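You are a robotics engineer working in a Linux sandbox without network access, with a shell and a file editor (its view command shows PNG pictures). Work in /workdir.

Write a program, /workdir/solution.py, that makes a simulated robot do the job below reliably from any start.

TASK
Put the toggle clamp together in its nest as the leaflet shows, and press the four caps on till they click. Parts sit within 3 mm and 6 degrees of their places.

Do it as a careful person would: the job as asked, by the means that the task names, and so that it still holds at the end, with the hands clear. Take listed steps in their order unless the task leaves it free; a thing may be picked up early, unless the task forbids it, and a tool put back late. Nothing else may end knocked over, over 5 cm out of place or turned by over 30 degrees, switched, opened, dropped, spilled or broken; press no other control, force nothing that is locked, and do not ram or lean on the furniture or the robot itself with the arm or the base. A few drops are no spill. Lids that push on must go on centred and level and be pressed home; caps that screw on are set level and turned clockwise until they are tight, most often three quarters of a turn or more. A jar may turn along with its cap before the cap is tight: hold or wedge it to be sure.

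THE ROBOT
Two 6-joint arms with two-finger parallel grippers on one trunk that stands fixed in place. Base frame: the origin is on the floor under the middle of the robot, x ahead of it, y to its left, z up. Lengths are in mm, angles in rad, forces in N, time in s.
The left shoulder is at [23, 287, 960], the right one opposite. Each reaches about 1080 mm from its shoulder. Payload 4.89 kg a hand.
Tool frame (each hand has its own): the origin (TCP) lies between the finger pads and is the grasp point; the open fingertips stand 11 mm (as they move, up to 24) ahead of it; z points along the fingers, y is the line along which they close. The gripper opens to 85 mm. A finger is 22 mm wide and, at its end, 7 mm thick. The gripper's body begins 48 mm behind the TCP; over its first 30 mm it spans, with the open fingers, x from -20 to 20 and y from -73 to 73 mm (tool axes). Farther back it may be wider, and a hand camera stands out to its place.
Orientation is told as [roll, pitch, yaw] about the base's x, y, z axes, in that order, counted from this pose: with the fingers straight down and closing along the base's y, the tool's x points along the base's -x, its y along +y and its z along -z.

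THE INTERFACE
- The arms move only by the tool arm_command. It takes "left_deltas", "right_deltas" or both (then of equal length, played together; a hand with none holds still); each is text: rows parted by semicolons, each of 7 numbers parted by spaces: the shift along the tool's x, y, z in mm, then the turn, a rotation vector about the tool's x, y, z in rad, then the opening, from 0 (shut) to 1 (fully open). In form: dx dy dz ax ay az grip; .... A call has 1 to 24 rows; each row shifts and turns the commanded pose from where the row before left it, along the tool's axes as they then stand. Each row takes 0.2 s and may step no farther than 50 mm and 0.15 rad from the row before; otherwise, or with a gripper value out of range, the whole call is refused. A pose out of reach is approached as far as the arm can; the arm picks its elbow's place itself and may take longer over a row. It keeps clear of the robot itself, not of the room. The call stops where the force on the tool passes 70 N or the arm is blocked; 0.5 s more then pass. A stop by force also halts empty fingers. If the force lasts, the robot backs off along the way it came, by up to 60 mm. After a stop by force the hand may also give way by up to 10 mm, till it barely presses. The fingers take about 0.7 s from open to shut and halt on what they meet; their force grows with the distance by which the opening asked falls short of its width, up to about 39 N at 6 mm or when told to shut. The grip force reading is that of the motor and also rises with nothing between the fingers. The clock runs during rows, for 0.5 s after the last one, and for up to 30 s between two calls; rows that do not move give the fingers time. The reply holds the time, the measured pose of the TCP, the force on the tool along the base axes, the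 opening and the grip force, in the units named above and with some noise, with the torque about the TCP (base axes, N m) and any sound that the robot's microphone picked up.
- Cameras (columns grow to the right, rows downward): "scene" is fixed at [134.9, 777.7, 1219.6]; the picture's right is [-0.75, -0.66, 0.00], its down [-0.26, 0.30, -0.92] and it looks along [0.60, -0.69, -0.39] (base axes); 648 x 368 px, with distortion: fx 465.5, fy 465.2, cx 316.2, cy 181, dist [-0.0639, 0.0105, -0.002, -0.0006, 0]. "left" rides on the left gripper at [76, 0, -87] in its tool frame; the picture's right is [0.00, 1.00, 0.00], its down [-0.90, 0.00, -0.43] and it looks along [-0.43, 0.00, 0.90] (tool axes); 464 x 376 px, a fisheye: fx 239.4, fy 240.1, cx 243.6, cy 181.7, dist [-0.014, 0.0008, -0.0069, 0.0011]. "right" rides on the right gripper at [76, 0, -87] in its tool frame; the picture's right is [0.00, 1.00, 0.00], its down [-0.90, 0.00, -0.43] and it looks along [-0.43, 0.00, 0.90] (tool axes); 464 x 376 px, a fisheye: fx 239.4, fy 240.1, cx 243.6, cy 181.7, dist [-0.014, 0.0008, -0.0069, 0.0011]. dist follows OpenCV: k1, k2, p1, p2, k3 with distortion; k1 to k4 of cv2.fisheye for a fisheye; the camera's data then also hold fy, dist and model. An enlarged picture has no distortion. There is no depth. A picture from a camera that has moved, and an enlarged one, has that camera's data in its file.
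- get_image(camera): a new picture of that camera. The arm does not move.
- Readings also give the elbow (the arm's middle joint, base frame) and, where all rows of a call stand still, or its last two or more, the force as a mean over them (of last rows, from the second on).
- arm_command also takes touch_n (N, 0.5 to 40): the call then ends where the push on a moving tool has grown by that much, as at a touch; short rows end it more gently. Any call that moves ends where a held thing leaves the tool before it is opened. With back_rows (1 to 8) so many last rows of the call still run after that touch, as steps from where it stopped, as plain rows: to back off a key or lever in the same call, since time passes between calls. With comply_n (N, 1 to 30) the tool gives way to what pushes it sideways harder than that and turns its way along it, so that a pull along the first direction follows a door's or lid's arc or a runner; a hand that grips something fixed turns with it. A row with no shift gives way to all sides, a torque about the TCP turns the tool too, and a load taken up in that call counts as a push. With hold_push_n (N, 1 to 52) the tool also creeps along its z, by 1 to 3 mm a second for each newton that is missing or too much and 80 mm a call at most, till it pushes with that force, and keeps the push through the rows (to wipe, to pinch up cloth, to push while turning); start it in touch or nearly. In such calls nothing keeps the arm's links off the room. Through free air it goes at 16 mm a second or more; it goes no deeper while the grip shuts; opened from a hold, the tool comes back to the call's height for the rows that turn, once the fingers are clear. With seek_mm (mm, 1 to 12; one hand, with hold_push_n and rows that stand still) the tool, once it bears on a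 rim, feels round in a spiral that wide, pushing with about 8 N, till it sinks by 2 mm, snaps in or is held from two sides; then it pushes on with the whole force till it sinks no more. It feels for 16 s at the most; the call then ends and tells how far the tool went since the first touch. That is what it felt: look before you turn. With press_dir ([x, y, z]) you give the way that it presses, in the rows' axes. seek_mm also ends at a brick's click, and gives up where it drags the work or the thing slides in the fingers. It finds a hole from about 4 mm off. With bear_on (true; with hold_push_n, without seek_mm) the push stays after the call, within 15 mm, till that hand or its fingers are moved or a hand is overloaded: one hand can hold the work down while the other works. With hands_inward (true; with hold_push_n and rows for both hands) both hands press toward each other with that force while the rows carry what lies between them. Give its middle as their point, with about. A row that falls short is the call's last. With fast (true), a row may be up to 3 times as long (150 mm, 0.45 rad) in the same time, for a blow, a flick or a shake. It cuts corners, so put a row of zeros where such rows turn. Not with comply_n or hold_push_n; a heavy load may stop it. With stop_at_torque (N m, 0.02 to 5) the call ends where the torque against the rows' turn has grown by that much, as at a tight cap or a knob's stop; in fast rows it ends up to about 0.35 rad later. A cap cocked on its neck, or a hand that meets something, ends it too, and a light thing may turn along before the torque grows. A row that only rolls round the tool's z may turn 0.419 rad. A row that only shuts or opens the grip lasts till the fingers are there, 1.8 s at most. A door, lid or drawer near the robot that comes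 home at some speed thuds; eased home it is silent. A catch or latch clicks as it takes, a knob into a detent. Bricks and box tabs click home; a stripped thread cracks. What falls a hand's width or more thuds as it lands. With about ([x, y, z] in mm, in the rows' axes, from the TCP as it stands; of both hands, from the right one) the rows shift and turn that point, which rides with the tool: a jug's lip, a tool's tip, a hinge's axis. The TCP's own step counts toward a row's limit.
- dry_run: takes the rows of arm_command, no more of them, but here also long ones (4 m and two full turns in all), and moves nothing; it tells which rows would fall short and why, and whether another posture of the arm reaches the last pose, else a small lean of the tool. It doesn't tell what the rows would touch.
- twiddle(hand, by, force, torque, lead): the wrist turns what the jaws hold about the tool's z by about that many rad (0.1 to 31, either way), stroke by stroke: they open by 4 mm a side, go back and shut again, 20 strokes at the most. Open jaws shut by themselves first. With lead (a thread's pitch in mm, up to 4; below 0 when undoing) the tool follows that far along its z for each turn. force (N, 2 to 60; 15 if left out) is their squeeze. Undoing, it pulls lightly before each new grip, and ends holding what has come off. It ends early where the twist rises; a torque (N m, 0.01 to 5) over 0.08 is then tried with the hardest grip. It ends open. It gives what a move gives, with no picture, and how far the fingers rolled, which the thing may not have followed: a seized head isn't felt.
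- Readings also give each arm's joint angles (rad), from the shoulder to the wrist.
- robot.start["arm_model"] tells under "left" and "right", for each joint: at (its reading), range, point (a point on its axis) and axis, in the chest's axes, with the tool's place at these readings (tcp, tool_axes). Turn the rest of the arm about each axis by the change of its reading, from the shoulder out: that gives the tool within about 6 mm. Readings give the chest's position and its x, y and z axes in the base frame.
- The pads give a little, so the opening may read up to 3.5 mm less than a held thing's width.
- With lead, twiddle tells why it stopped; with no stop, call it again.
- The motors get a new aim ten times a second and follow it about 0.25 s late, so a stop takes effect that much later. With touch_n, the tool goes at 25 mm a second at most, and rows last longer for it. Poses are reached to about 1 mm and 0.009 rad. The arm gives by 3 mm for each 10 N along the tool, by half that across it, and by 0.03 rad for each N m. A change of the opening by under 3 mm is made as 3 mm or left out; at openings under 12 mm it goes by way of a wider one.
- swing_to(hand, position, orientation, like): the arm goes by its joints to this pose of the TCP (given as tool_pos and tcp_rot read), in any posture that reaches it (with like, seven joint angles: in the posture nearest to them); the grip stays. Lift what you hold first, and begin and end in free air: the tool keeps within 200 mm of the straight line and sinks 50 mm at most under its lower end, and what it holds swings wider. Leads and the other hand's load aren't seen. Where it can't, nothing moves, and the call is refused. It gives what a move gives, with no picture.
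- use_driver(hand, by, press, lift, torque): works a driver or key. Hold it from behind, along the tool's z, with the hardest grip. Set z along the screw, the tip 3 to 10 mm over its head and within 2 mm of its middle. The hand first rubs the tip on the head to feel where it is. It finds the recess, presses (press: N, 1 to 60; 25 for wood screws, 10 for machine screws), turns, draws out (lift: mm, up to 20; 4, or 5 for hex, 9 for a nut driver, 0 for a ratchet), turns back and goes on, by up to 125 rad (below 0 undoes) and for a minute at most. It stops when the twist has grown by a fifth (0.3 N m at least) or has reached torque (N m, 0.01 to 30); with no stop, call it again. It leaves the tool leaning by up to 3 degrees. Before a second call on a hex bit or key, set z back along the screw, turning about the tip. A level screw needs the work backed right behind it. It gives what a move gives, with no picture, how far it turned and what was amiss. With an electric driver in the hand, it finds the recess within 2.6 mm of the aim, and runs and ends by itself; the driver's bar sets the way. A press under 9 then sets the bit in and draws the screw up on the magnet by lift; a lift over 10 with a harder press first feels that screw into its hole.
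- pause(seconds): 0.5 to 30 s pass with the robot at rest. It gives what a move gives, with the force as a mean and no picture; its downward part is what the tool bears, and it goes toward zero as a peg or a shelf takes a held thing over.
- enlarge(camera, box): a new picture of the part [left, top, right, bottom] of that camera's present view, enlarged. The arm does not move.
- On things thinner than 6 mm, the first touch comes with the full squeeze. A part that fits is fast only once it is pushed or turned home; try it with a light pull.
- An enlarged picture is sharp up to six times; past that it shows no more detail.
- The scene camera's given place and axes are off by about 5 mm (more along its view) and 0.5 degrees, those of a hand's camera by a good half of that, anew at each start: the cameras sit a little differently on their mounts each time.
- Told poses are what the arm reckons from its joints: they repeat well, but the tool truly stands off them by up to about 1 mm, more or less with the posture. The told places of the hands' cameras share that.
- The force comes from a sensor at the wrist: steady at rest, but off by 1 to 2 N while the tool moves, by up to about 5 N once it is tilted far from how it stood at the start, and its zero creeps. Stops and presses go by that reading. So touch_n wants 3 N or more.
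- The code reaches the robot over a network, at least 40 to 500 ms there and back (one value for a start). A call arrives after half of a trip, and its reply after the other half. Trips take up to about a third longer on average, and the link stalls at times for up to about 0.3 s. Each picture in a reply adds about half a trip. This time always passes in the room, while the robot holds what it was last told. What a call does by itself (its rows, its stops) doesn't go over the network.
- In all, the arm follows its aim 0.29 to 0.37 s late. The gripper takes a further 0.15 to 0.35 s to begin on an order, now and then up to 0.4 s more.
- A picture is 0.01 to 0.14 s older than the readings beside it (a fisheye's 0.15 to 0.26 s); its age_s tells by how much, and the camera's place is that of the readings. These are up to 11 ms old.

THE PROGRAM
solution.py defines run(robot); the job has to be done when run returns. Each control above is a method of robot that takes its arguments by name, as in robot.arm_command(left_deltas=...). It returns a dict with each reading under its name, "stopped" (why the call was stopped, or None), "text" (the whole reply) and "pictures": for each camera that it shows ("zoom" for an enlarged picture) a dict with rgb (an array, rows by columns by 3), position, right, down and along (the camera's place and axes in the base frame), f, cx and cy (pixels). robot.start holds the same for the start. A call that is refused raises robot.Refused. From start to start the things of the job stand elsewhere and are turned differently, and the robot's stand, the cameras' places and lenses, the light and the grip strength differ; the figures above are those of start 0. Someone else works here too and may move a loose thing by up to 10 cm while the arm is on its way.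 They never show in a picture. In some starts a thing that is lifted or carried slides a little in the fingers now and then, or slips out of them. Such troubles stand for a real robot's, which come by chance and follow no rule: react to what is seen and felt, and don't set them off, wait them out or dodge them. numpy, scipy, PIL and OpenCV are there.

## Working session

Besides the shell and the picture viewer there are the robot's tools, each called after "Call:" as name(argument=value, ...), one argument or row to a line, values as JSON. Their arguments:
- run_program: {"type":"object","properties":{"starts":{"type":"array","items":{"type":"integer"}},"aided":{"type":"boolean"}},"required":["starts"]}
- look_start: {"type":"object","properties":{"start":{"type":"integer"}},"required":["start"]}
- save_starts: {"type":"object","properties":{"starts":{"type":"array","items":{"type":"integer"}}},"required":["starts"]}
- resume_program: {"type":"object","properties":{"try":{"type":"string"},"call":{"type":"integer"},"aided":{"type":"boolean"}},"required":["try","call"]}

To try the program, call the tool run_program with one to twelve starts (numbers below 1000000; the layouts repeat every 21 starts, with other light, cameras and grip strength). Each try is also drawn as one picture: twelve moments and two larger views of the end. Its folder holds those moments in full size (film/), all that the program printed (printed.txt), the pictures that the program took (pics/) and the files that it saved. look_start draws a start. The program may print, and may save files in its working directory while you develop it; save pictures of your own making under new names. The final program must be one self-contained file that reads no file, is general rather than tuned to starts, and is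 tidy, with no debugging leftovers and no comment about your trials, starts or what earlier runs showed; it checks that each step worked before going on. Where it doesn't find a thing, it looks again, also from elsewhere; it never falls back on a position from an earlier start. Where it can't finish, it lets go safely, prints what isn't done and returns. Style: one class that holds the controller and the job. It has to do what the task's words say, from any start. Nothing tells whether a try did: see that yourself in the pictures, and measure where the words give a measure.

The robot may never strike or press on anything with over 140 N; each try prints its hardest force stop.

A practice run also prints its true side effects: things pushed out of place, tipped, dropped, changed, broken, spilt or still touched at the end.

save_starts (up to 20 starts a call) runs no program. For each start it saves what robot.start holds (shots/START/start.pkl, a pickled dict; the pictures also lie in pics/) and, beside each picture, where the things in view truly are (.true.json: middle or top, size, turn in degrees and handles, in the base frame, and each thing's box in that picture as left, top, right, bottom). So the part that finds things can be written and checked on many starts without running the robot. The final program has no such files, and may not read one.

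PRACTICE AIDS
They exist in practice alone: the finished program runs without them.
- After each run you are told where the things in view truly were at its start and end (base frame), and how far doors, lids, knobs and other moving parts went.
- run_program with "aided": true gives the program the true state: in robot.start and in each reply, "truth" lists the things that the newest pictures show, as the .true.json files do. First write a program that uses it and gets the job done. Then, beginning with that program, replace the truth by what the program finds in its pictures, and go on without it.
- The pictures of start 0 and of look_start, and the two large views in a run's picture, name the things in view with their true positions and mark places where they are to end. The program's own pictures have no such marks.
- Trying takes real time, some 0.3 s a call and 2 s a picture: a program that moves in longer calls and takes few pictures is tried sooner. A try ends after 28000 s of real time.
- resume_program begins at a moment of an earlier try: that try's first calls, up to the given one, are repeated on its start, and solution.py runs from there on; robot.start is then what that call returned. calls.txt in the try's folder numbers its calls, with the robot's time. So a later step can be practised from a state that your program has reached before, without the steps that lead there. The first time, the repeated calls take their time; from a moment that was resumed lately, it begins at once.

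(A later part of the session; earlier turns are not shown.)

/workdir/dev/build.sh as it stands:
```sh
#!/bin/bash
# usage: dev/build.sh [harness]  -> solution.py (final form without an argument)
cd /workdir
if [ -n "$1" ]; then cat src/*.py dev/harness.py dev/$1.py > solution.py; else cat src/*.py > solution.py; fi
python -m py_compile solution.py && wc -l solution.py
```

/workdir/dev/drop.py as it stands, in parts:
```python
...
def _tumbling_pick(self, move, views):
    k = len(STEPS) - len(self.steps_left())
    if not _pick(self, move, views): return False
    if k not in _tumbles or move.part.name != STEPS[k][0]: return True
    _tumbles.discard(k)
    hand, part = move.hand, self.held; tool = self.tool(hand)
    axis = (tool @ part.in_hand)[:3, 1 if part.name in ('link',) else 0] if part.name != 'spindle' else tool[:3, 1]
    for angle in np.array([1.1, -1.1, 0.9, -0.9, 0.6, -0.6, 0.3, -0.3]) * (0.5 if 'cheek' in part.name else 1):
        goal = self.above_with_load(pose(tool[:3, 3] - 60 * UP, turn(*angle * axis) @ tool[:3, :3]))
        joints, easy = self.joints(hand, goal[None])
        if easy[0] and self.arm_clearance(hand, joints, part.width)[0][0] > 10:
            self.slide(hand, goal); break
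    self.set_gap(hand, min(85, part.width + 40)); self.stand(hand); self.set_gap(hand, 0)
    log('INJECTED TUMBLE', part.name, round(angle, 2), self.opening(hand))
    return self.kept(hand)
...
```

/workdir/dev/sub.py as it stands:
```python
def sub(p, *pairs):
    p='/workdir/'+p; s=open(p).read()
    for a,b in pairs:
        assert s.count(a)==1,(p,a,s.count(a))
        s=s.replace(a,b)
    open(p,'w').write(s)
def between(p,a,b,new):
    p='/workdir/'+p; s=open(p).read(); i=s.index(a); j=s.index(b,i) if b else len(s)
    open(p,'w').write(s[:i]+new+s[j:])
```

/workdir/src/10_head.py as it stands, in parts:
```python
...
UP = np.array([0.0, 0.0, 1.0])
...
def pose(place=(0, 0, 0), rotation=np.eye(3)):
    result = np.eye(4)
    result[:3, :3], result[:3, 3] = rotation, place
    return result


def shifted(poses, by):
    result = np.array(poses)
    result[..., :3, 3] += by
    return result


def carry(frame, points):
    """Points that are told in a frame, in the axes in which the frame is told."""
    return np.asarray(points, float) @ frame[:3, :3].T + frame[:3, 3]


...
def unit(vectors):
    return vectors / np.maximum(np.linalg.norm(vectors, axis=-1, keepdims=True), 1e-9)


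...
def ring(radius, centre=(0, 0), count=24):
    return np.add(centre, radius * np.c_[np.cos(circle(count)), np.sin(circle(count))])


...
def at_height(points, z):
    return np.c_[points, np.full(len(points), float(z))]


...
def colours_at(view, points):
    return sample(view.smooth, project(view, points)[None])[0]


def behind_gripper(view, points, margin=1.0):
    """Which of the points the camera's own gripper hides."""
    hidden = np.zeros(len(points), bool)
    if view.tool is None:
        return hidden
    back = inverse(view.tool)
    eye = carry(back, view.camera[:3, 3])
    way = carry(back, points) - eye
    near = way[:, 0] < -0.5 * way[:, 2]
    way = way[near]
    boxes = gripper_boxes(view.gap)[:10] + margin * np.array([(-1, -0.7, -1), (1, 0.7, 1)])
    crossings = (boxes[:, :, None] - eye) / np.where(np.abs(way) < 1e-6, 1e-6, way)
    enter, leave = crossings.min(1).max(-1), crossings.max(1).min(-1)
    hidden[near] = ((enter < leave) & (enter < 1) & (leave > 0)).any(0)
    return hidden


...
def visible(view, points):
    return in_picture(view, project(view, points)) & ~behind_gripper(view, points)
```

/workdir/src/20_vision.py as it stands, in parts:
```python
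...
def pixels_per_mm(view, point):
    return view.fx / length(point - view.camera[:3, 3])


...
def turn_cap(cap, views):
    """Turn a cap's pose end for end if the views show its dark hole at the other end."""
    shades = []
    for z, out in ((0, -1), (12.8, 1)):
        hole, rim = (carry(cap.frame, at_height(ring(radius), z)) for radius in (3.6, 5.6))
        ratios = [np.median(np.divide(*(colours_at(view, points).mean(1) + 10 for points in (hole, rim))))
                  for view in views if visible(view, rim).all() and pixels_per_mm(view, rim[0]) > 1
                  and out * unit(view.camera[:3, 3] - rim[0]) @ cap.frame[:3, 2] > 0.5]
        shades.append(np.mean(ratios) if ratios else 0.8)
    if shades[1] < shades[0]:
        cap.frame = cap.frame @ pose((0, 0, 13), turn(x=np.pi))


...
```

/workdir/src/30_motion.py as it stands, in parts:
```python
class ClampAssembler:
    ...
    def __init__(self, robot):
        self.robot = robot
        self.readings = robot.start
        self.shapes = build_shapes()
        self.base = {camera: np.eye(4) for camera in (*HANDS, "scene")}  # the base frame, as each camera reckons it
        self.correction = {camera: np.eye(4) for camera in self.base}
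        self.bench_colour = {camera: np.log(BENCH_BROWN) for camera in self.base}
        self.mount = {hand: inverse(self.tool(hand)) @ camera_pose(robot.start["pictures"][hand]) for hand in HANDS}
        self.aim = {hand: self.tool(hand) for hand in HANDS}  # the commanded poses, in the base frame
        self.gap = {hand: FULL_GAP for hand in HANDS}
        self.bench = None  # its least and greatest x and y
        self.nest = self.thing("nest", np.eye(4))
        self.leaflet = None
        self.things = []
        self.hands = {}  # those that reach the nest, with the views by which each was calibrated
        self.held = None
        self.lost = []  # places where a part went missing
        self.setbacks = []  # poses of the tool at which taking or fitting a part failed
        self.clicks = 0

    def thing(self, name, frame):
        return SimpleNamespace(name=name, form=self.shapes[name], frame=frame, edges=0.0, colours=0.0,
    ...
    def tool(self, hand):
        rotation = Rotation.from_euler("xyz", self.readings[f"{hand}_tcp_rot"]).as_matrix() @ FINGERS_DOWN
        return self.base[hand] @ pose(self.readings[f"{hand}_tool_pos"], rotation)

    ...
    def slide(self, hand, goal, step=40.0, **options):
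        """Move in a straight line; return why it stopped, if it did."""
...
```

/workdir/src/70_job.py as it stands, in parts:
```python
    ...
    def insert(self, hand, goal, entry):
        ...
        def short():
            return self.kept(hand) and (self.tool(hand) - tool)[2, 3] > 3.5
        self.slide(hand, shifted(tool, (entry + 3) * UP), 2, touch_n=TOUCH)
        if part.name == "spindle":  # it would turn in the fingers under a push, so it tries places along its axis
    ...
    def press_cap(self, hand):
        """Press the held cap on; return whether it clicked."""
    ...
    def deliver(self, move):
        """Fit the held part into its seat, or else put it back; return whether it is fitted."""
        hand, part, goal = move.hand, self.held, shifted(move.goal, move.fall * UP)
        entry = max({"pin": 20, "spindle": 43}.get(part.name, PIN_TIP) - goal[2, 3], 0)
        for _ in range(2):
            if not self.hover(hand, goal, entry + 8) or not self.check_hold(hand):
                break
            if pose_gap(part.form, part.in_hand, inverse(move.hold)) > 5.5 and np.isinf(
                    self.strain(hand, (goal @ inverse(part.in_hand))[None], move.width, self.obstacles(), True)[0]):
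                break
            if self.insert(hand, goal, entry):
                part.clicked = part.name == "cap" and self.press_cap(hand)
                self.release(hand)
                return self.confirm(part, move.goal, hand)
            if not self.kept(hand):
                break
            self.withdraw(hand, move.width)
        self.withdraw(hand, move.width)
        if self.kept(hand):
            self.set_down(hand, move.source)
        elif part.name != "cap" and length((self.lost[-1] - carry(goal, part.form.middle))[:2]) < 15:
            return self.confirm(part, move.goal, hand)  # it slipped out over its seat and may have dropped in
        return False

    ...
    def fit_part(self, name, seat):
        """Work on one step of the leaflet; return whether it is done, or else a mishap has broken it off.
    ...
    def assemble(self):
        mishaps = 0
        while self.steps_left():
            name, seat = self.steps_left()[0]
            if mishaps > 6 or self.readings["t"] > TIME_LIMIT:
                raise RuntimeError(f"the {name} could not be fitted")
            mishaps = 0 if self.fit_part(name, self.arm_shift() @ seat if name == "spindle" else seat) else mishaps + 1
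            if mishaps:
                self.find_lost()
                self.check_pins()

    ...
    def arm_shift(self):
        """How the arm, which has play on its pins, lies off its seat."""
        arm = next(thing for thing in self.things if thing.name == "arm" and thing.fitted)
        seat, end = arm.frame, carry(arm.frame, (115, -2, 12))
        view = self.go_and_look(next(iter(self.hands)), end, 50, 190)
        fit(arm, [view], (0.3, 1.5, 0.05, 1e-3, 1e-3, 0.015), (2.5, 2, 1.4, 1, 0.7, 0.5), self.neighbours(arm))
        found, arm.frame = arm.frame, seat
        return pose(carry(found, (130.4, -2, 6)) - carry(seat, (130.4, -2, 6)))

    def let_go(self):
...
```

```bash
cd /workdir; cat > /tmp/ch.py <<'EOF'
exec(open('dev/sub.py').read())
sub('src/20_vision.py',
('''        hole, rim = (carry(cap.frame, at_height(ring(radius), z)) for radius in (3.6, 5.6))
        ratios = [np.median(np.divide(*(colours_at(view, points).mean(1) + 10 for points in (hole, rim))))
                  for view in views if visible(view, rim).all() and pixels_per_mm(view, rim[0]) > 1
                  and out * unit(view.camera[:3, 3] - rim[0]) @ cap.frame[:3, 2] > 0.5]
        shades.append(np.mean(ratios) if ratios else 0.8)
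''','''        rim, *holes = (carry(cap.frame, at_height(ring(radius), z)) for radius in (5.6, 3.6, 2.2))
        ratios = [min(np.median(brightness_at(view, hole) / brightness_at(view, rim)) for hole in holes)
                  for view in views if visible(view, rim).all() and pixels_per_mm(view, rim[0]) > 1
                  and out * unit(view.camera[:3, 3] - rim[0]) @ cap.frame[:3, 2] > 0.4]
        shades.append(np.mean(ratios) if ratios else 0.8)
'''))
sub('src/10_head.py',
('''def behind_gripper(view''','''def brightness_at(view, points):
    return colours_at(view, points).mean(1) + 10


def behind_gripper(view'''))
sub('src/30_motion.py',
('''        self.clicks = 0
''','''        self.clicks = 0
        self.arm_play = np.zeros(3)  # how far the end of the clamp's arm lies off its seat
'''))
sub('src/70_job.py',
('''(self.tool(hand) - tool)[2, 3] > 3.5
''','''(self.tool(hand) - tool)[2, 3] > (6 if part.name == "cap" else 3.5)
'''),
('''        hand, part, goal = move.hand, self.held, shifted(move.goal, move.fall * UP)
''','''        hand, part = move.hand, self.held
        goal = shifted(move.goal, self.arm_play if part.name == "spindle" else move.fall * UP)
'''),
('''                part.clicked = part.name == "cap" and self.press_cap(hand)
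''','''                part.clicked = part.name == "cap" and self.press_cap(hand)
                if part.name == "spindle":  # its nuts draw the arm into line
                    self.slide(hand, shifted(self.tool(hand), -self.arm_play * (0, 1, 0)), 0.5, touch_n=8)
'''),
('''            mishaps = 0 if self.fit_part(name, self.arm_shift() @ seat if name == "spindle" else seat) else mishaps + 1
''','''            if name == "spindle":
                self.arm_play = self.arm_shift()
            mishaps = 0 if self.fit_part(name, seat) else mishaps + 1
'''),
('''        return pose(carry(found, (130.4, -2, 6)) - carry(seat, (130.4, -2, 6)))
''','''        return carry(found, (130.4, -2, 6)) - carry(seat, (130.4, -2, 6))
'''))
EOF
cp -r src /tmp/src_bak9; python /tmp/ch.py && dev/build.sh && awk 'length>120' solution.py; diff solution.py /tmp/solution_020.py
```

```text
1982 solution.py
500,503d499
< def brightness_at(view, points):
<     return colours_at(view, points).mean(1) + 10
< 
< 
704,705c700,701
<         rim, *holes = (carry(cap.frame, at_height(ring(radius), z)) for radius in (5.6, 3.6, 2.2))
<         ratios = [min(np.median(brightness_at(view, hole) / brightness_at(view, rim)) for hole in holes)
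---
>         hole, rim = (carry(cap.frame, at_height(ring(radius), z)) for radius in (3.6, 5.6))
>         ratios = [np.median(np.divide(*(colours_at(view, points).mean(1) + 10 for points in (hole, rim))))
707c703
<                   and out * unit(view.camera[:3, 3] - rim[0]) @ cap.frame[:3, 2] > 0.4]
---
>                   and out * unit(view.camera[:3, 3] - rim[0]) @ cap.frame[:3, 2] > 0.5]
872d867
<         self.arm_play = np.zeros(3)  # how far the end of the clamp's arm lies off its seat
1791c1786
<             return self.kept(hand) and (self.tool(hand) - tool)[2, 3] > (6 if part.name == "cap" else 3.5)
---
>             return self.kept(hand) and (self.tool(hand) - tool)[2, 3] > 3.5
1823,1824c1818
<         hand, part = move.hand, self.held
<         goal = shifted(move.goal, self.arm_play if part.name == "spindle" else move.fall * UP)
---
>         hand, part, goal = move.hand, self.held, shifted(move.goal, move.fall * UP)
1834,1835d1827
<                 if part.name == "spindle":  # its nuts draw the arm into line
<                     self.slide(hand, shifted(self.tool(hand), -self.arm_play * (0, 1, 0)), 0.5, touch_n=8)
1927,1929c1919
<             if name == "spindle":
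<                 self.arm_play = self.arm_shift()
<             mishaps = 0 if self.fit_part(name, seat) else mishaps + 1
---
>             mishaps = 0 if self.fit_part(name, self.arm_shift() @ seat if name == "spindle" else seat) else mishaps + 1
1946c1936
<         return carry(found, (130.4, -2, 6)) - carry(seat, (130.4, -2, 6))
---
>         return pose(carry(found, (130.4, -2, 6)) - carry(seat, (130.4, -2, 6)))
```

View /workdir/runs/021_start151/film.png

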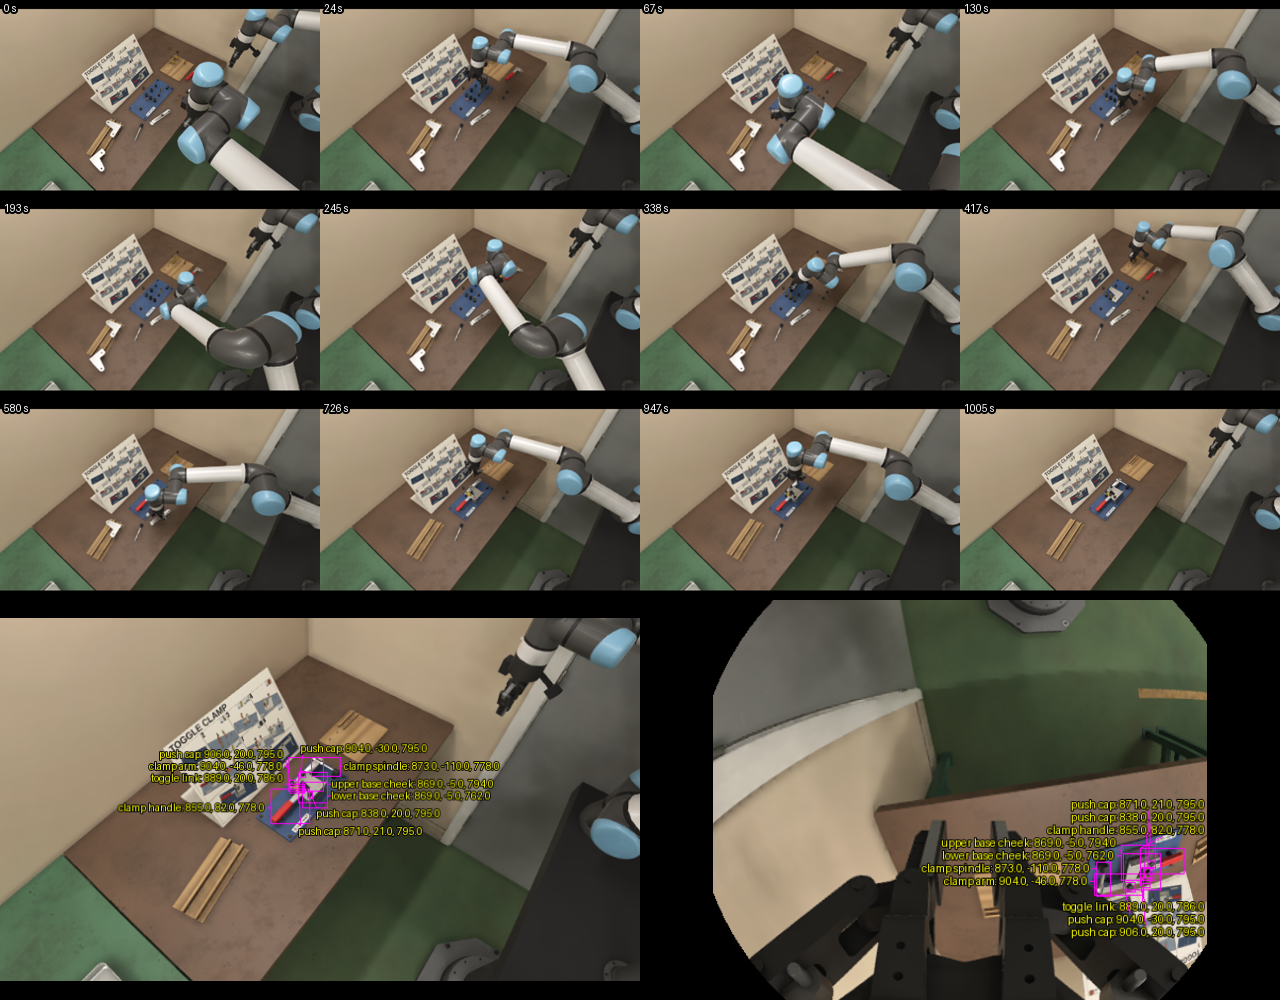

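Call:
run_program(
  starts=[168,159,167,100,173,122,108,114,115,116],
)

```text
start 168: the program ran to its end; ended at 1185 s after 455 calls; force stops 0; side effects: none; picture: runs/023_start168/film.png
truly, at the start (base frame, mm): pivot pin middle [855.0, -235.0, 766.0], turned -61.0 degrees; pivot pin middle [980.0, -284.0, 758.0], turned -113.0 degrees; pivot pin middle [818.0, -292.0, 766.0], turned -51.0 degrees; pivot pin middle [628.0, -10.0, 758.0], turned 136.0 degrees; lower base cheek middle [765.0, 451.0, 742.0], turned 77.0 degrees; toggle link middle [894.0, -340.0, 760.0], turned -91.0 degrees; bronze bush middle [612.0, -211.0, 746.0], turned 164.0 degrees; upper base cheek middle [915.0, 306.0, 773.0], turned -86.0 degrees; toggle link middle [893.0, -392.0, 760.0], turned -91.0 degrees; bronze bush middle [816.0, -354.0, 754.0], turned -177.0 degrees; clamp arm middle [685.0, 431.0, 746.0], turned 7.0 degrees; clamp handle middle [658.0, -457.0, 749.0], turned -110.0 degrees; clamp spindle middle [658.0, 247.0, 748.0], turned 17.0 degrees; push cap middle [693.0, -327.0, 746.0], turned 83.0 degrees; push cap middle [607.0, -55.0, 746.0], turned 178.0 degrees; push cap middle [629.0, -250.0, 746.0], turned -113.0 degrees
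truly, at the end (base frame, mm): pivot pin middle [821.0, 21.0, 779.0], turned -46.0 degrees; pivot pin middle [854.0, -30.0, 779.0], turned -101.0 degrees; pivot pin middle [856.0, 20.0, 779.0], turned -34.0 degrees; pivot pin middle [788.0, 20.0, 779.0], turned 130.0 degrees; lower base cheek middle [819.0, -5.0, 762.0], turned -90.0 degrees; toggle link middle [838.0, 20.0, 770.0], turned -92.0 degrees; bronze bush middle [789.0, 20.0, 778.0], turned 172.0 degrees; upper base cheek middle [819.0, -5.0, 794.0], turned -90.0 degrees; toggle link middle [838.0, 21.0, 786.0], turned -92.0 degrees; bronze bush middle [855.0, -30.0, 778.0], turned -162.0 degrees; clamp arm middle [855.0, -46.0, 778.0], turned -90.0 degrees; clamp handle middle [805.0, 82.0, 778.0], turned -90.0 degrees; clamp spindle middle [827.0, -110.0, 778.0], turned -90.0 degrees; push cap middle [854.0, -30.0, 795.0], turned 106.0 degrees; push cap middle [788.0, 20.0, 795.0], turned -162.0 degrees; push cap middle [856.0, 20.0, 795.0], turned -90.0 degrees
The clamp is assembled and its four caps have clicked.

start 159: the program ran to its end; ended at 1013 s after 457 calls; force stops 0; side effects: none; picture: runs/023_start159/film.png
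truly, at the start (base frame, mm): pivot pin middle [899.0, -267.0, 758.0], turned -130.0 degrees; pivot pin middle [996.0, -173.0, 758.0], turned 137.0 degrees; pivot pin middle [761.0, -368.0, 758.0], turned -117.0 degrees; pivot pin middle [865.0, -204.0, 766.0], turned -112.0 degrees; lower base cheek middle [779.0, 60.0, 742.0], turned -155.0 degrees; toggle link middle [943.0, -428.0, 760.0], turned -90.0 degrees; bronze bush middle [900.0, 3.0, 754.0], turned 158.0 degrees; upper base cheek middle [925.0, 162.0, 773.0], turned -85.0 degrees; toggle link middle [943.0, -480.0, 760.0], turned -90.0 degrees; bronze bush middle [675.0, -442.0, 746.0], turned 56.0 degrees; clamp arm middle [660.0, 127.0, 746.0], turned 114.0 degrees; clamp handle middle [684.0, -290.0, 749.0], turned -97.0 degrees; clamp spindle middle [797.0, 250.0, 748.0], turned 1.0 degrees; push cap middle [881.0, -111.0, 754.0], turned 96.0 degrees; push cap middle [1008.0, -224.0, 746.0], turned -157.0 degrees; push cap middle [815.0, -486.0, 754.0], turned 121.0 degrees
truly, at the end (base frame, mm): pivot pin middle [905.0, -130.0, 779.0], turned -101.0 degrees; lower base cheek middle [869.0, -105.0, 762.0], turned -90.0 degrees; bronze bush middle [839.0, -80.0, 778.0], turned 137.0 degrees; upper base cheek middle [870.0, -105.0, 794.0], turned -90.0 degrees; toggle link middle [889.0, -79.0, 786.0], turned -91.0 degrees; bronze bush middle [904.0, -130.0, 778.0], turned 110.0 degrees; clamp arm middle [904.0, -146.0, 778.0], turned -90.0 degrees; clamp handle middle [856.0, -18.0, 778.0], turned -90.0 degrees; clamp spindle middle [876.0, -210.0, 778.0], turned -90.0 degrees; push cap middle [871.0, -79.0, 795.0], turned 129.0 degrees; push cap middle [907.0, -80.0, 795.0], turned -145.0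 degrees; push cap middle [905.0, -130.0, 795.0], turned -171.0 degrees; push cap middle [839.0, -80.0, 795.0], turned 120.0 degrees
The clamp is assembled and its four caps have clicked.

start 167: the program ran to its end; ended at 1055 s after 455 calls; force stops 0; side effects: none; picture: runs/023_start167/film.png
truly, at the start (base frame, mm): pivot pin middle [788.0, -418.0, 766.0], turned -56.0 degrees; pivot pin middle [893.0, -325.0, 766.0], turned -34.0 degrees; pivot pin middle [890.0, -250.0, 758.0], turned 178.0 degrees; pivot pin middle [830.0, -246.0, 758.0], turned -111.0 degrees; lower base cheek middle [909.0, 376.0, 758.0], turned -100.0 degrees; toggle link middle [902.0, -418.0, 760.0], turned -91.0 degrees; bronze bush middle [839.0, -419.0, 754.0], turned 165.0 degrees; upper base cheek middle [888.0, 257.0, 773.0], turned -100.0 degrees; toggle link middle [900.0, -470.0, 760.0], turned -91.0 degrees; clamp arm middle [680.0, 84.0, 746.0], turned 48.0 degrees; clamp handle middle [705.0, -298.0, 749.0], turned 98.0 degrees; clamp spindle middle [774.0, 226.0, 748.0], turned 10.0 degrees; push cap middle [612.0, -301.0, 746.0], turned 174.0 degrees; push cap middle [903.0, -193.0, 748.0], turned 74.0 degrees; push cap middle [647.0, -51.0, 746.0], turned 79.0 degrees; push cap middle [793.0, -493.0, 754.0], turned -54.0 degrees
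truly, at the end (base frame, mm): pivot pin middle [854.0, -80.0, 779.0], turned -33.0 degrees; pivot pin middle [821.0, -29.0, 779.0], turned -171.0 degrees; pivot pin middle [788.0, -30.0, 779.0], turned -77.0 degrees; lower base cheek middle [819.0, -55.0, 762.0], turned -90.0 degrees; toggle link middle [839.0, -29.0, 770.0], turned -90.0 degrees; bronze bush middle [788.0, -30.0, 778.0], turned -166.0 degrees; upper base cheek middle [820.0, -55.0, 794.0], turned -90.0 degrees; toggle link middle [839.0, -30.0, 786.0], turned -91.0 degrees; clamp arm middle [855.0, -96.0, 778.0], turned -90.0 degrees; clamp handle middle [806.0, 32.0, 778.0], turned -90.0 degrees; clamp spindle middle [827.0, -160.0, 778.0], turned -90.0 degrees; push cap middle [821.0, -29.0, 795.0], turned -178.0 degrees; push cap middle [854.0, -80.0, 795.0], turned -108.0 degrees; push cap middle [789.0, -30.0, 795.0], turned 69.0 degrees; push cap middle [856.0, -30.0, 795.0], turned 25.0 degrees
The clamp is assembled and its four caps have clicked.

start 100: the program ran to its end; ended at 1259 s after 530 calls; force stops 0; side effects: none; picture: runs/023_start100/film.png
truly, at the start (base frame, mm): pivot pin middle [970.0, -474.0, 758.0], turned -38.0 degrees; pivot pin middle [656.0, -104.0, 758.0], turned -10.0 degrees; pivot pin middle [665.0, -309.0, 758.0], turned 161.0 degrees; pivot pin middle [677.0, -374.0, 758.0], turned -32.0 degrees; lower base cheek middle [919.0, 363.0, 758.0], turned 80.0 degrees; toggle link middle [895.0, -383.0, 760.0], turned -92.0 degrees; bronze bush middle [745.0, -466.0, 747.0], turned 122.0 degrees; upper base cheek middle [890.0, 218.0, 773.0], turned -94.0 degrees; toggle link middle [894.0, -435.0, 760.0], turned -92.0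 degrees; bronze bush middle [805.0, -478.0, 747.0], turned 0.0 degrees; clamp arm middle [686.0, 408.0, 746.0], turned 112.0 degrees; clamp handle middle [687.0, 13.0, 749.0], turned -104.0 degrees; clamp spindle middle [632.0, 167.0, 748.0], turned -26.0 degrees; push cap middle [821.0, 49.0, 754.0], turned 39.0 degrees; push cap middle [630.0, -483.0, 746.0], turned 151.0 degrees; push cap middle [808.0, -150.0, 754.0], turned -15.0 degrees
truly, at the end (base frame, mm): pivot pin middle [854.0, -80.0, 779.0], turned 11.0 degrees; pivot pin middle [788.0, -30.0, 779.0], turned -10.0 degrees; pivot pin middle [821.0, -29.0, 779.0], turned -170.0 degrees; pivot pin middle [857.0, -30.0, 779.0], turned -13.0 degrees; lower base cheek middle [819.0, -54.0, 762.0], turned -90.0 degrees; toggle link middle [839.0, -30.0, 770.0], turned -91.0 degrees; bronze bush middle [788.0, -30.0, 778.0], turned 25.0 degrees; upper base cheek middle [819.0, -55.0, 794.0], turned -90.0 degrees; toggle link middle [839.0, -30.0, 786.0], turned -91.0 degrees; bronze bush middle [854.0, -80.0, 778.0], turned -83.0 degrees; clamp arm middle [854.0, -97.0, 778.0], turned -90.0 degrees; clamp handle middle [805.0, 31.0, 778.0], turned -90.0 degrees; clamp spindle middle [826.0, -160.0, 778.0], turned -90.0 degrees; push cap middle [821.0, -29.0, 795.0], turned 1.0 degrees; push cap middle [854.0, -80.0, 795.0], turned -177.0 degrees; push cap middle [857.0, -30.0, 795.0], turned -7.0 degrees
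Trouble: the right arm did not get through (it fell short).
The clamp is assembled and its four caps have clicked.

start 173: the program ran to its end; ended at 887 s after 394 calls; force stops 0; side effects: none; picture: runs/023_start173/film.png
truly, at the start (base frame, mm): pivot pin middle [508.0, -718.0, 758.0], turned -140.0 degrees; pivot pin middle [458.0, -582.0, 758.0], turned -117.0 degrees; pivot pin middle [237.0, -868.0, 758.0], turned -135.0 degrees; pivot pin middle [455.0, -427.0, 758.0], turned 20.0 degrees; lower base cheek middle [631.0, -371.0, 742.0], turned -176.0 degrees; toggle link middle [407.0, -830.0, 760.0], turned -128.0 degrees; bronze bush middle [562.0, -431.0, 746.0], turned -88.0 degrees; upper base cheek middle [854.0, -407.0, 773.0], turned -137.0 degrees; toggle link middle [375.0, -871.0, 760.0], turned -128.0 degrees; bronze bush middle [597.0, -535.0, 754.0], turned 10.0 degrees; clamp arm middle [904.0, -151.0, 746.0], turned 160.0 degrees; clamp handle middle [315.0, -588.0, 749.0], turned -151.0 degrees; clamp spindle middle [840.0, -256.0, 748.0], turned -39.0 degrees; push cap middle [510.0, -436.0, 746.0], turned -87.0 degrees; push cap middle [475.0, -491.0, 746.0], turned -165.0 degrees; push cap middle [491.0, -667.0, 746.0], turned -86.0 degrees
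truly, at the end (base frame, mm): pivot pin middle [656.0, -556.0, 779.0], turned -102.0 degrees; pivot pin middle [607.0, -508.0, 779.0], turned -102.0 degrees; pivot pin middle [631.0, -530.0, 779.0], turned 10.0 degrees; lower base cheek middle [611.0, -547.0, 762.0], turned -135.0 degrees; toggle link middle [643.0, -543.0, 770.0], turned -137.0 degrees; bronze bush middle [607.0, -508.0, 778.0], turned -97.0 degrees; upper base cheek middle [612.0, -547.0, 794.0], turned -135.0 degrees; toggle link middle [644.0, -543.0, 786.0], turned -137.0 degrees; bronze bush middle [619.0, -590.0, 778.0], turned -64.0 degrees; clamp arm middle [608.0, -601.0, 778.0], turned -135.0 degrees; clamp handle middle [663.0, -476.0, 778.0], turned -135.0 degrees; clamp spindle middle [542.0, -625.0, 778.0], turned -135.0 degrees; push cap middle [607.0, -508.0, 795.0], turned -105.0 degrees; push cap middle [656.0, -556.0, 795.0], turned -158.0 degrees; push cap middle [619.0, -590.0, 795.0], turned -57.0 degrees; push cap middle [631.0, -530.0, 795.0], turned 135.0 degrees
The clamp is assembled and its four caps have clicked.

start 122: the program ran to its end; ended at 902 s after 422 calls; force stops 0; side effects: none; picture: runs/023_start122/film.png
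truly, at the start (base frame, mm): pivot pin middle [509.0, -554.0, 758.0], turned -31.0 degrees; pivot pin middle [737.0, -688.0, 758.0], turned 24.0 degrees; pivot pin middle [719.0, -645.0, 758.0], turned -22.0 degrees; pivot pin middle [641.0, -565.0, 766.0], turned -138.0 degrees; lower base cheek middle [801.0, -521.0, 751.0], turned -18.0 degrees; toggle link middle [499.0, -833.0, 760.0], turned -141.0 degrees; bronze bush middle [669.0, -588.0, 754.0], turned 167.0 degrees; upper base cheek middle [957.0, -363.0, 773.0], turned -131.0 degrees; toggle link middle [459.0, -866.0, 760.0], turned -141.0 degrees; bronze bush middle [596.0, -614.0, 754.0], turned 116.0 degrees; clamp arm middle [916.0, -236.0, 746.0], turned -128.0 degrees; clamp handle middle [341.0, -603.0, 749.0], turned -126.0 degrees; clamp spindle middle [792.0, -207.0, 748.0], turned -35.0 degrees; push cap middle [759.0, -659.0, 746.0], turned 13.0 degrees; push cap middle [468.0, -510.0, 746.0], turned 174.0 degrees; push cap middle [534.0, -458.0, 746.0], turned 180.0 degrees
truly, at the end (base frame, mm): pivot pin middle [689.0, -590.0, 779.0], turned -33.0 degrees; pivot pin middle [726.0, -555.0, 779.0], turned 33.0 degrees; pivot pin middle [702.0, -530.0, 779.0], turned -13.0 degrees; pivot pin middle [678.0, -507.0, 779.0], turned -79.0 degrees; lower base cheek middle [682.0, -547.0, 762.0], turned -135.0 degrees; toggle link middle [714.0, -543.0, 770.0], turned -136.0 degrees; bronze bush middle [690.0, -589.0, 778.0], turned 157.0 degrees; upper base cheek middle [683.0, -547.0, 794.0], turned -135.0 degrees; toggle link middle [714.0, -543.0, 786.0], turned -136.0 degrees; bronze bush middle [678.0, -507.0, 778.0], turned 143.0 degrees; clamp arm middle [678.0, -601.0, 778.0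], turned -136.0 degrees; clamp handle middle [735.0, -477.0, 778.0], turned -137.0 degrees; clamp spindle middle [612.0, -625.0, 778.0], turned -135.0 degrees; push cap middle [702.0, -530.0, 795.0], turned 20.0 degrees; push cap middle [726.0, -555.0, 795.0], turned 180.0 degrees; push cap middle [678.0, -507.0, 795.0], turned 166.0 degrees
The clamp is assembled and its four caps have clicked.

start 108: the program ran to its end; ended at 1084 s after 453 calls; force stops 0; side effects: none; picture: runs/023_start108/film.png
truly, at the start (base frame, mm): pivot pin middle [850.0, -187.0, 758.0], turned -163.0 degrees; pivot pin middle [849.0, -93.0, 766.0], turned 26.0 degrees; pivot pin middle [865.0, -270.0, 766.0], turned -156.0 degrees; pivot pin middle [611.0, -387.0, 758.0], turned 79.0 degrees; lower base cheek middle [811.0, 437.0, 756.0], turned 152.0 degrees; toggle link middle [891.0, -340.0, 760.0], turned -90.0 degrees; bronze bush middle [799.0, 7.0, 754.0], turned 92.0 degrees; upper base cheek middle [763.0, 309.0, 773.0], turned -93.0 degrees; toggle link middle [891.0, -392.0, 760.0], turned -90.0 degrees; bronze bush middle [716.0, -211.0, 746.0], turned 111.0 degrees; clamp arm middle [608.0, 239.0, 746.0], turned -71.0 degrees; clamp handle middle [644.0, 40.0, 749.0], turned -44.0 degrees; clamp spindle middle [677.0, 308.0, 748.0], turned 2.0 degrees; push cap middle [807.0, -76.0, 754.0], turned 140.0 degrees; push cap middle [656.0, -316.0, 746.0], turned -82.0 degrees; push cap middle [610.0, -444.0, 746.0], turned 172.0 degrees
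truly, at the end (base frame, mm): pivot pin middle [821.0, 21.0, 779.0], turned -146.0 degrees; pivot pin middle [788.0, 20.0, 779.0], turned -34.0 degrees; pivot pin middle [856.0, 20.0, 779.0], turned -126.0 degrees; pivot pin middle [854.0, -30.0, 779.0], turned 100.0 degrees; lower base cheek middle [819.0, -5.0, 763.0], turned -90.0 degrees; toggle link middle [839.0, 20.0, 770.0], turned -92.0 degrees; upper base cheek middle [819.0, -5.0, 794.0], turned -90.0 degrees; toggle link middle [839.0, 20.0, 786.0], turned -92.0 degrees; bronze bush middle [855.0, -30.0, 778.0], turned 130.0 degrees; clamp arm middle [856.0, -47.0, 778.0], turned -90.0 degrees; clamp handle middle [805.0, 82.0, 778.0], turned -90.0 degrees; clamp spindle middle [826.0, -110.0, 778.0], turned -90.0 degrees; push cap middle [788.0, 20.0, 795.0], turned 169.0 degrees; push cap middle [821.0, 21.0, 795.0], turned -55.0 degrees; push cap middle [854.0, -30.0, 795.0], turned -92.0 degrees; push cap middle [856.0, 20.0, 795.0], turned 53.0 degrees
The clamp is assembled and its four caps have clicked.

start 114: the program ran to its end; ended at 1115 s after 462 calls; force stops 0; side effects: none; picture: runs/023_start114/film.png
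truly, at the start (base frame, mm): pivot pin middle [741.0, 2.0, 758.0], turned 158.0 degrees; pivot pin middle [898.0, -46.0, 766.0], turned -74.0 degrees; pivot pin middle [755.0, -336.0, 758.0], turned -69.0 degrees; pivot pin middle [700.0, -407.0, 758.0], turned 166.0 degrees; lower base cheek middle [1029.0, 397.0, 745.0], turned -121.0 degrees; toggle link middle [943.0, -328.0, 760.0], turned -90.0 degrees; bronze bush middle [656.0, -77.0, 746.0], turned 57.0 degrees; upper base cheek middle [907.0, 263.0, 773.0], turned -105.0 degrees; toggle link middle [943.0, -380.0, 760.0], turned -90.0 degrees; bronze bush middle [840.0, -189.0, 746.0], turned -152.0 degrees; clamp arm middle [710.0, 116.0, 746.0], turned 41.0 degrees; clamp handle middle [710.0, -204.0, 749.0], turned -119.0 degrees; clamp spindle middle [776.0, 377.0, 748.0], turned -23.0 degrees; push cap middle [879.0, 4.0, 754.0], turned -163.0 degrees; push cap middle [1078.0, -399.0, 746.0], turned 149.0 degrees; push cap middle [993.0, -57.0, 746.0], turned -86.0 degrees
truly, at the end (base frame, mm): pivot pin middle [871.0, 21.0, 779.0], turned 145.0 degrees; pivot pin middle [838.0, 20.0, 779.0], turned -104.0 degrees; pivot pin middle [906.0, 20.0, 779.0], turned -33.0 degrees; pivot pin middle [904.0, -30.0, 779.0], turned -168.0 degrees; lower base cheek middle [869.0, -5.0, 762.0], turned -90.0 degrees; toggle link middle [889.0, 21.0, 770.0], turned -91.0 degrees; bronze bush middle [838.0, 20.0, 778.0], turned 68.0 degrees; upper base cheek middle [869.0, -5.0, 794.0], turned -90.0 degrees; toggle link middle [889.0, 20.0, 786.0], turned -91.0 degrees; bronze bush middle [904.0, -30.0, 778.0], turned 156.0 degrees; clamp arm middle [904.0, -46.0, 778.0], turned -90.0 degrees; clamp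 handle middle [855.0, 82.0, 778.0], turned -90.0 degrees; clamp spindle middle [875.0, -110.0, 778.0], turned -90.0 degrees; push cap middle [838.0, 20.0, 795.0], turned -77.0 degrees; push cap middle [904.0, -30.0, 795.0], turned 172.0 degrees; push cap middle [871.0, 21.0, 795.0], turned -81.0 degrees
The clamp is assembled and its four caps have clicked.

start 115: the program ran to its end; ended at 1020 s after 437 calls; force stops 0; side effects: none; picture: runs/023_start115/film.png
truly, at the start (base frame, mm): pivot pin middle [1033.0, -476.0, 758.0], turned 110.0 degrees; pivot pin middle [667.0, -292.0, 758.0], turned -151.0 degrees; pivot pin middle [701.0, -141.0, 758.0], turned 0.0 degrees; pivot pin middle [716.0, -356.0, 758.0], turned -176.0 degrees; lower base cheek middle [753.0, 211.0, 742.0], turned 85.0 degrees; toggle link middle [916.0, -372.0, 760.0], turned -91.0 degrees; bronze bush middle [790.0, 49.0, 754.0], turned 80.0 degrees; upper base cheek middle [884.0, 198.0, 773.0], turned -94.0 degrees; toggle link middle [915.0, -424.0, 760.0], turned -91.0 degrees; bronze bush middle [833.0, -61.0, 754.0], turned 127.0 degrees; clamp arm middle [621.0, 283.0, 746.0], turned -97.0 degrees; clamp handle middle [784.0, -542.0, 749.0], turned -169.0 degrees; clamp spindle middle [675.0, 251.0, 748.0], turned -1.0 degrees; push cap middle [917.0, -55.0, 746.0], turned -45.0 degrees; push cap middle [620.0, -331.0, 746.0], turned 69.0 degrees; push cap middle [692.0, -176.0, 746.0], turned 0.0 degrees
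truly, at the end (base frame, mm): pivot pin middle [821.0, -29.0, 779.0], turned -148.0 degrees; pivot pin middle [788.0, -30.0, 779.0], turned 10.0 degrees; pivot pin middle [856.0, -30.0, 779.0], turned -166.0 degrees; lower base cheek middle [819.0, -55.0, 762.0], turned -90.0 degrees; toggle link middle [839.0, -29.0, 770.0], turned -92.0 degrees; bronze bush middle [855.0, -80.0, 778.0], turned 66.0 degrees; upper base cheek middle [820.0, -55.0, 794.0], turned -90.0 degrees; toggle link middle [839.0, -30.0, 786.0], turned -91.0 degrees; clamp arm middle [854.0, -96.0, 778.0], turned -91.0 degrees; clamp handle middle [806.0, 32.0, 778.0], turned -90.0 degrees; clamp spindle middle [825.0, -160.0, 778.0], turned -91.0 degrees; push cap middle [788.0, -30.0, 795.0], turned -46.0 degrees; push cap middle [854.0, -80.0, 795.0], turned 90.0 degrees; push cap middle [821.0, -29.0, 795.0], turned 10.0 degrees; push cap middle [856.0, -30.0, 795.0], turned -44.0 degrees
The clamp is assembled and its four caps have clicked.

start 116: the program ran to its end; ended at 948 s after 417 calls; force stops 0; side effects: none; picture: runs/023_start116/film.png
truly, at the start (base frame, mm): pivot pin middle [749.0, -108.0, 766.0], turned -56.0 degrees; pivot pin middle [765.0, -229.0, 758.0], turned 124.0 degrees; pivot pin middle [709.0, -124.0, 758.0], turned -162.0 degrees; pivot pin middle [862.0, -15.0, 766.0], turned -170.0 degrees; lower base cheek middle [711.0, 504.0, 742.0], turned -9.0 degrees; toggle link middle [959.0, -375.0, 760.0], turned -103.0 degrees; bronze bush middle [636.0, -183.0, 746.0], turned -170.0 degrees; upper base cheek middle [855.0, 317.0, 773.0], turned -91.0 degrees; toggle link middle [947.0, -425.0, 760.0], turned -103.0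 degrees; bronze bush middle [936.0, -19.0, 746.0], turned -62.0 degrees; clamp arm middle [648.0, 150.0, 746.0], turned 134.0 degrees; clamp handle middle [648.0, -27.0, 749.0], turned -44.0 degrees; clamp spindle middle [642.0, 324.0, 748.0], turned -25.0 degrees; push cap middle [646.0, -403.0, 746.0], turned 131.0 degrees; push cap middle [609.0, -133.0, 746.0], turned 144.0 degrees; push cap middle [824.0, -59.0, 754.0], turned 70.0 degrees
truly, at the end (base frame, mm): pivot pin middle [821.0, 21.0, 779.0], turned -58.0 degrees; pivot pin middle [854.0, -30.0, 779.0], turned 126.0 degrees; pivot pin middle [856.0, 20.0, 779.0], turned -124.0 degrees; pivot pin middle [788.0, 20.0, 779.0], turned 148.0 degrees; lower base cheek middle [819.0, -5.0, 762.0], turned -90.0 degrees; toggle link middle [839.0, 21.0, 770.0], turned -91.0 degrees; bronze bush middle [855.0, -30.0, 778.0], turned -155.0 degrees; upper base cheek middle [819.0, -5.0, 794.0], turned -90.0 degrees; toggle link middle [838.0, 21.0, 786.0], turned -91.0 degrees; bronze bush middle [788.0, 20.0, 778.0], turned -55.0 degrees; clamp arm middle [855.0, -46.0, 778.0], turned -90.0 degrees; clamp handle middle [805.0, 82.0, 778.0], turned -90.0 degrees; clamp spindle middle [826.0, -109.0, 778.0], turned -90.0 degrees; push cap middle [854.0, -30.0, 795.0], turned 163.0 degrees; push cap middle [856.0, 20.0, 795.0], turned 167.0 degrees; push cap middle [788.0, 20.0, 795.0], turned 97.0 degrees
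The clamp is assembled and its four caps have clicked.
```

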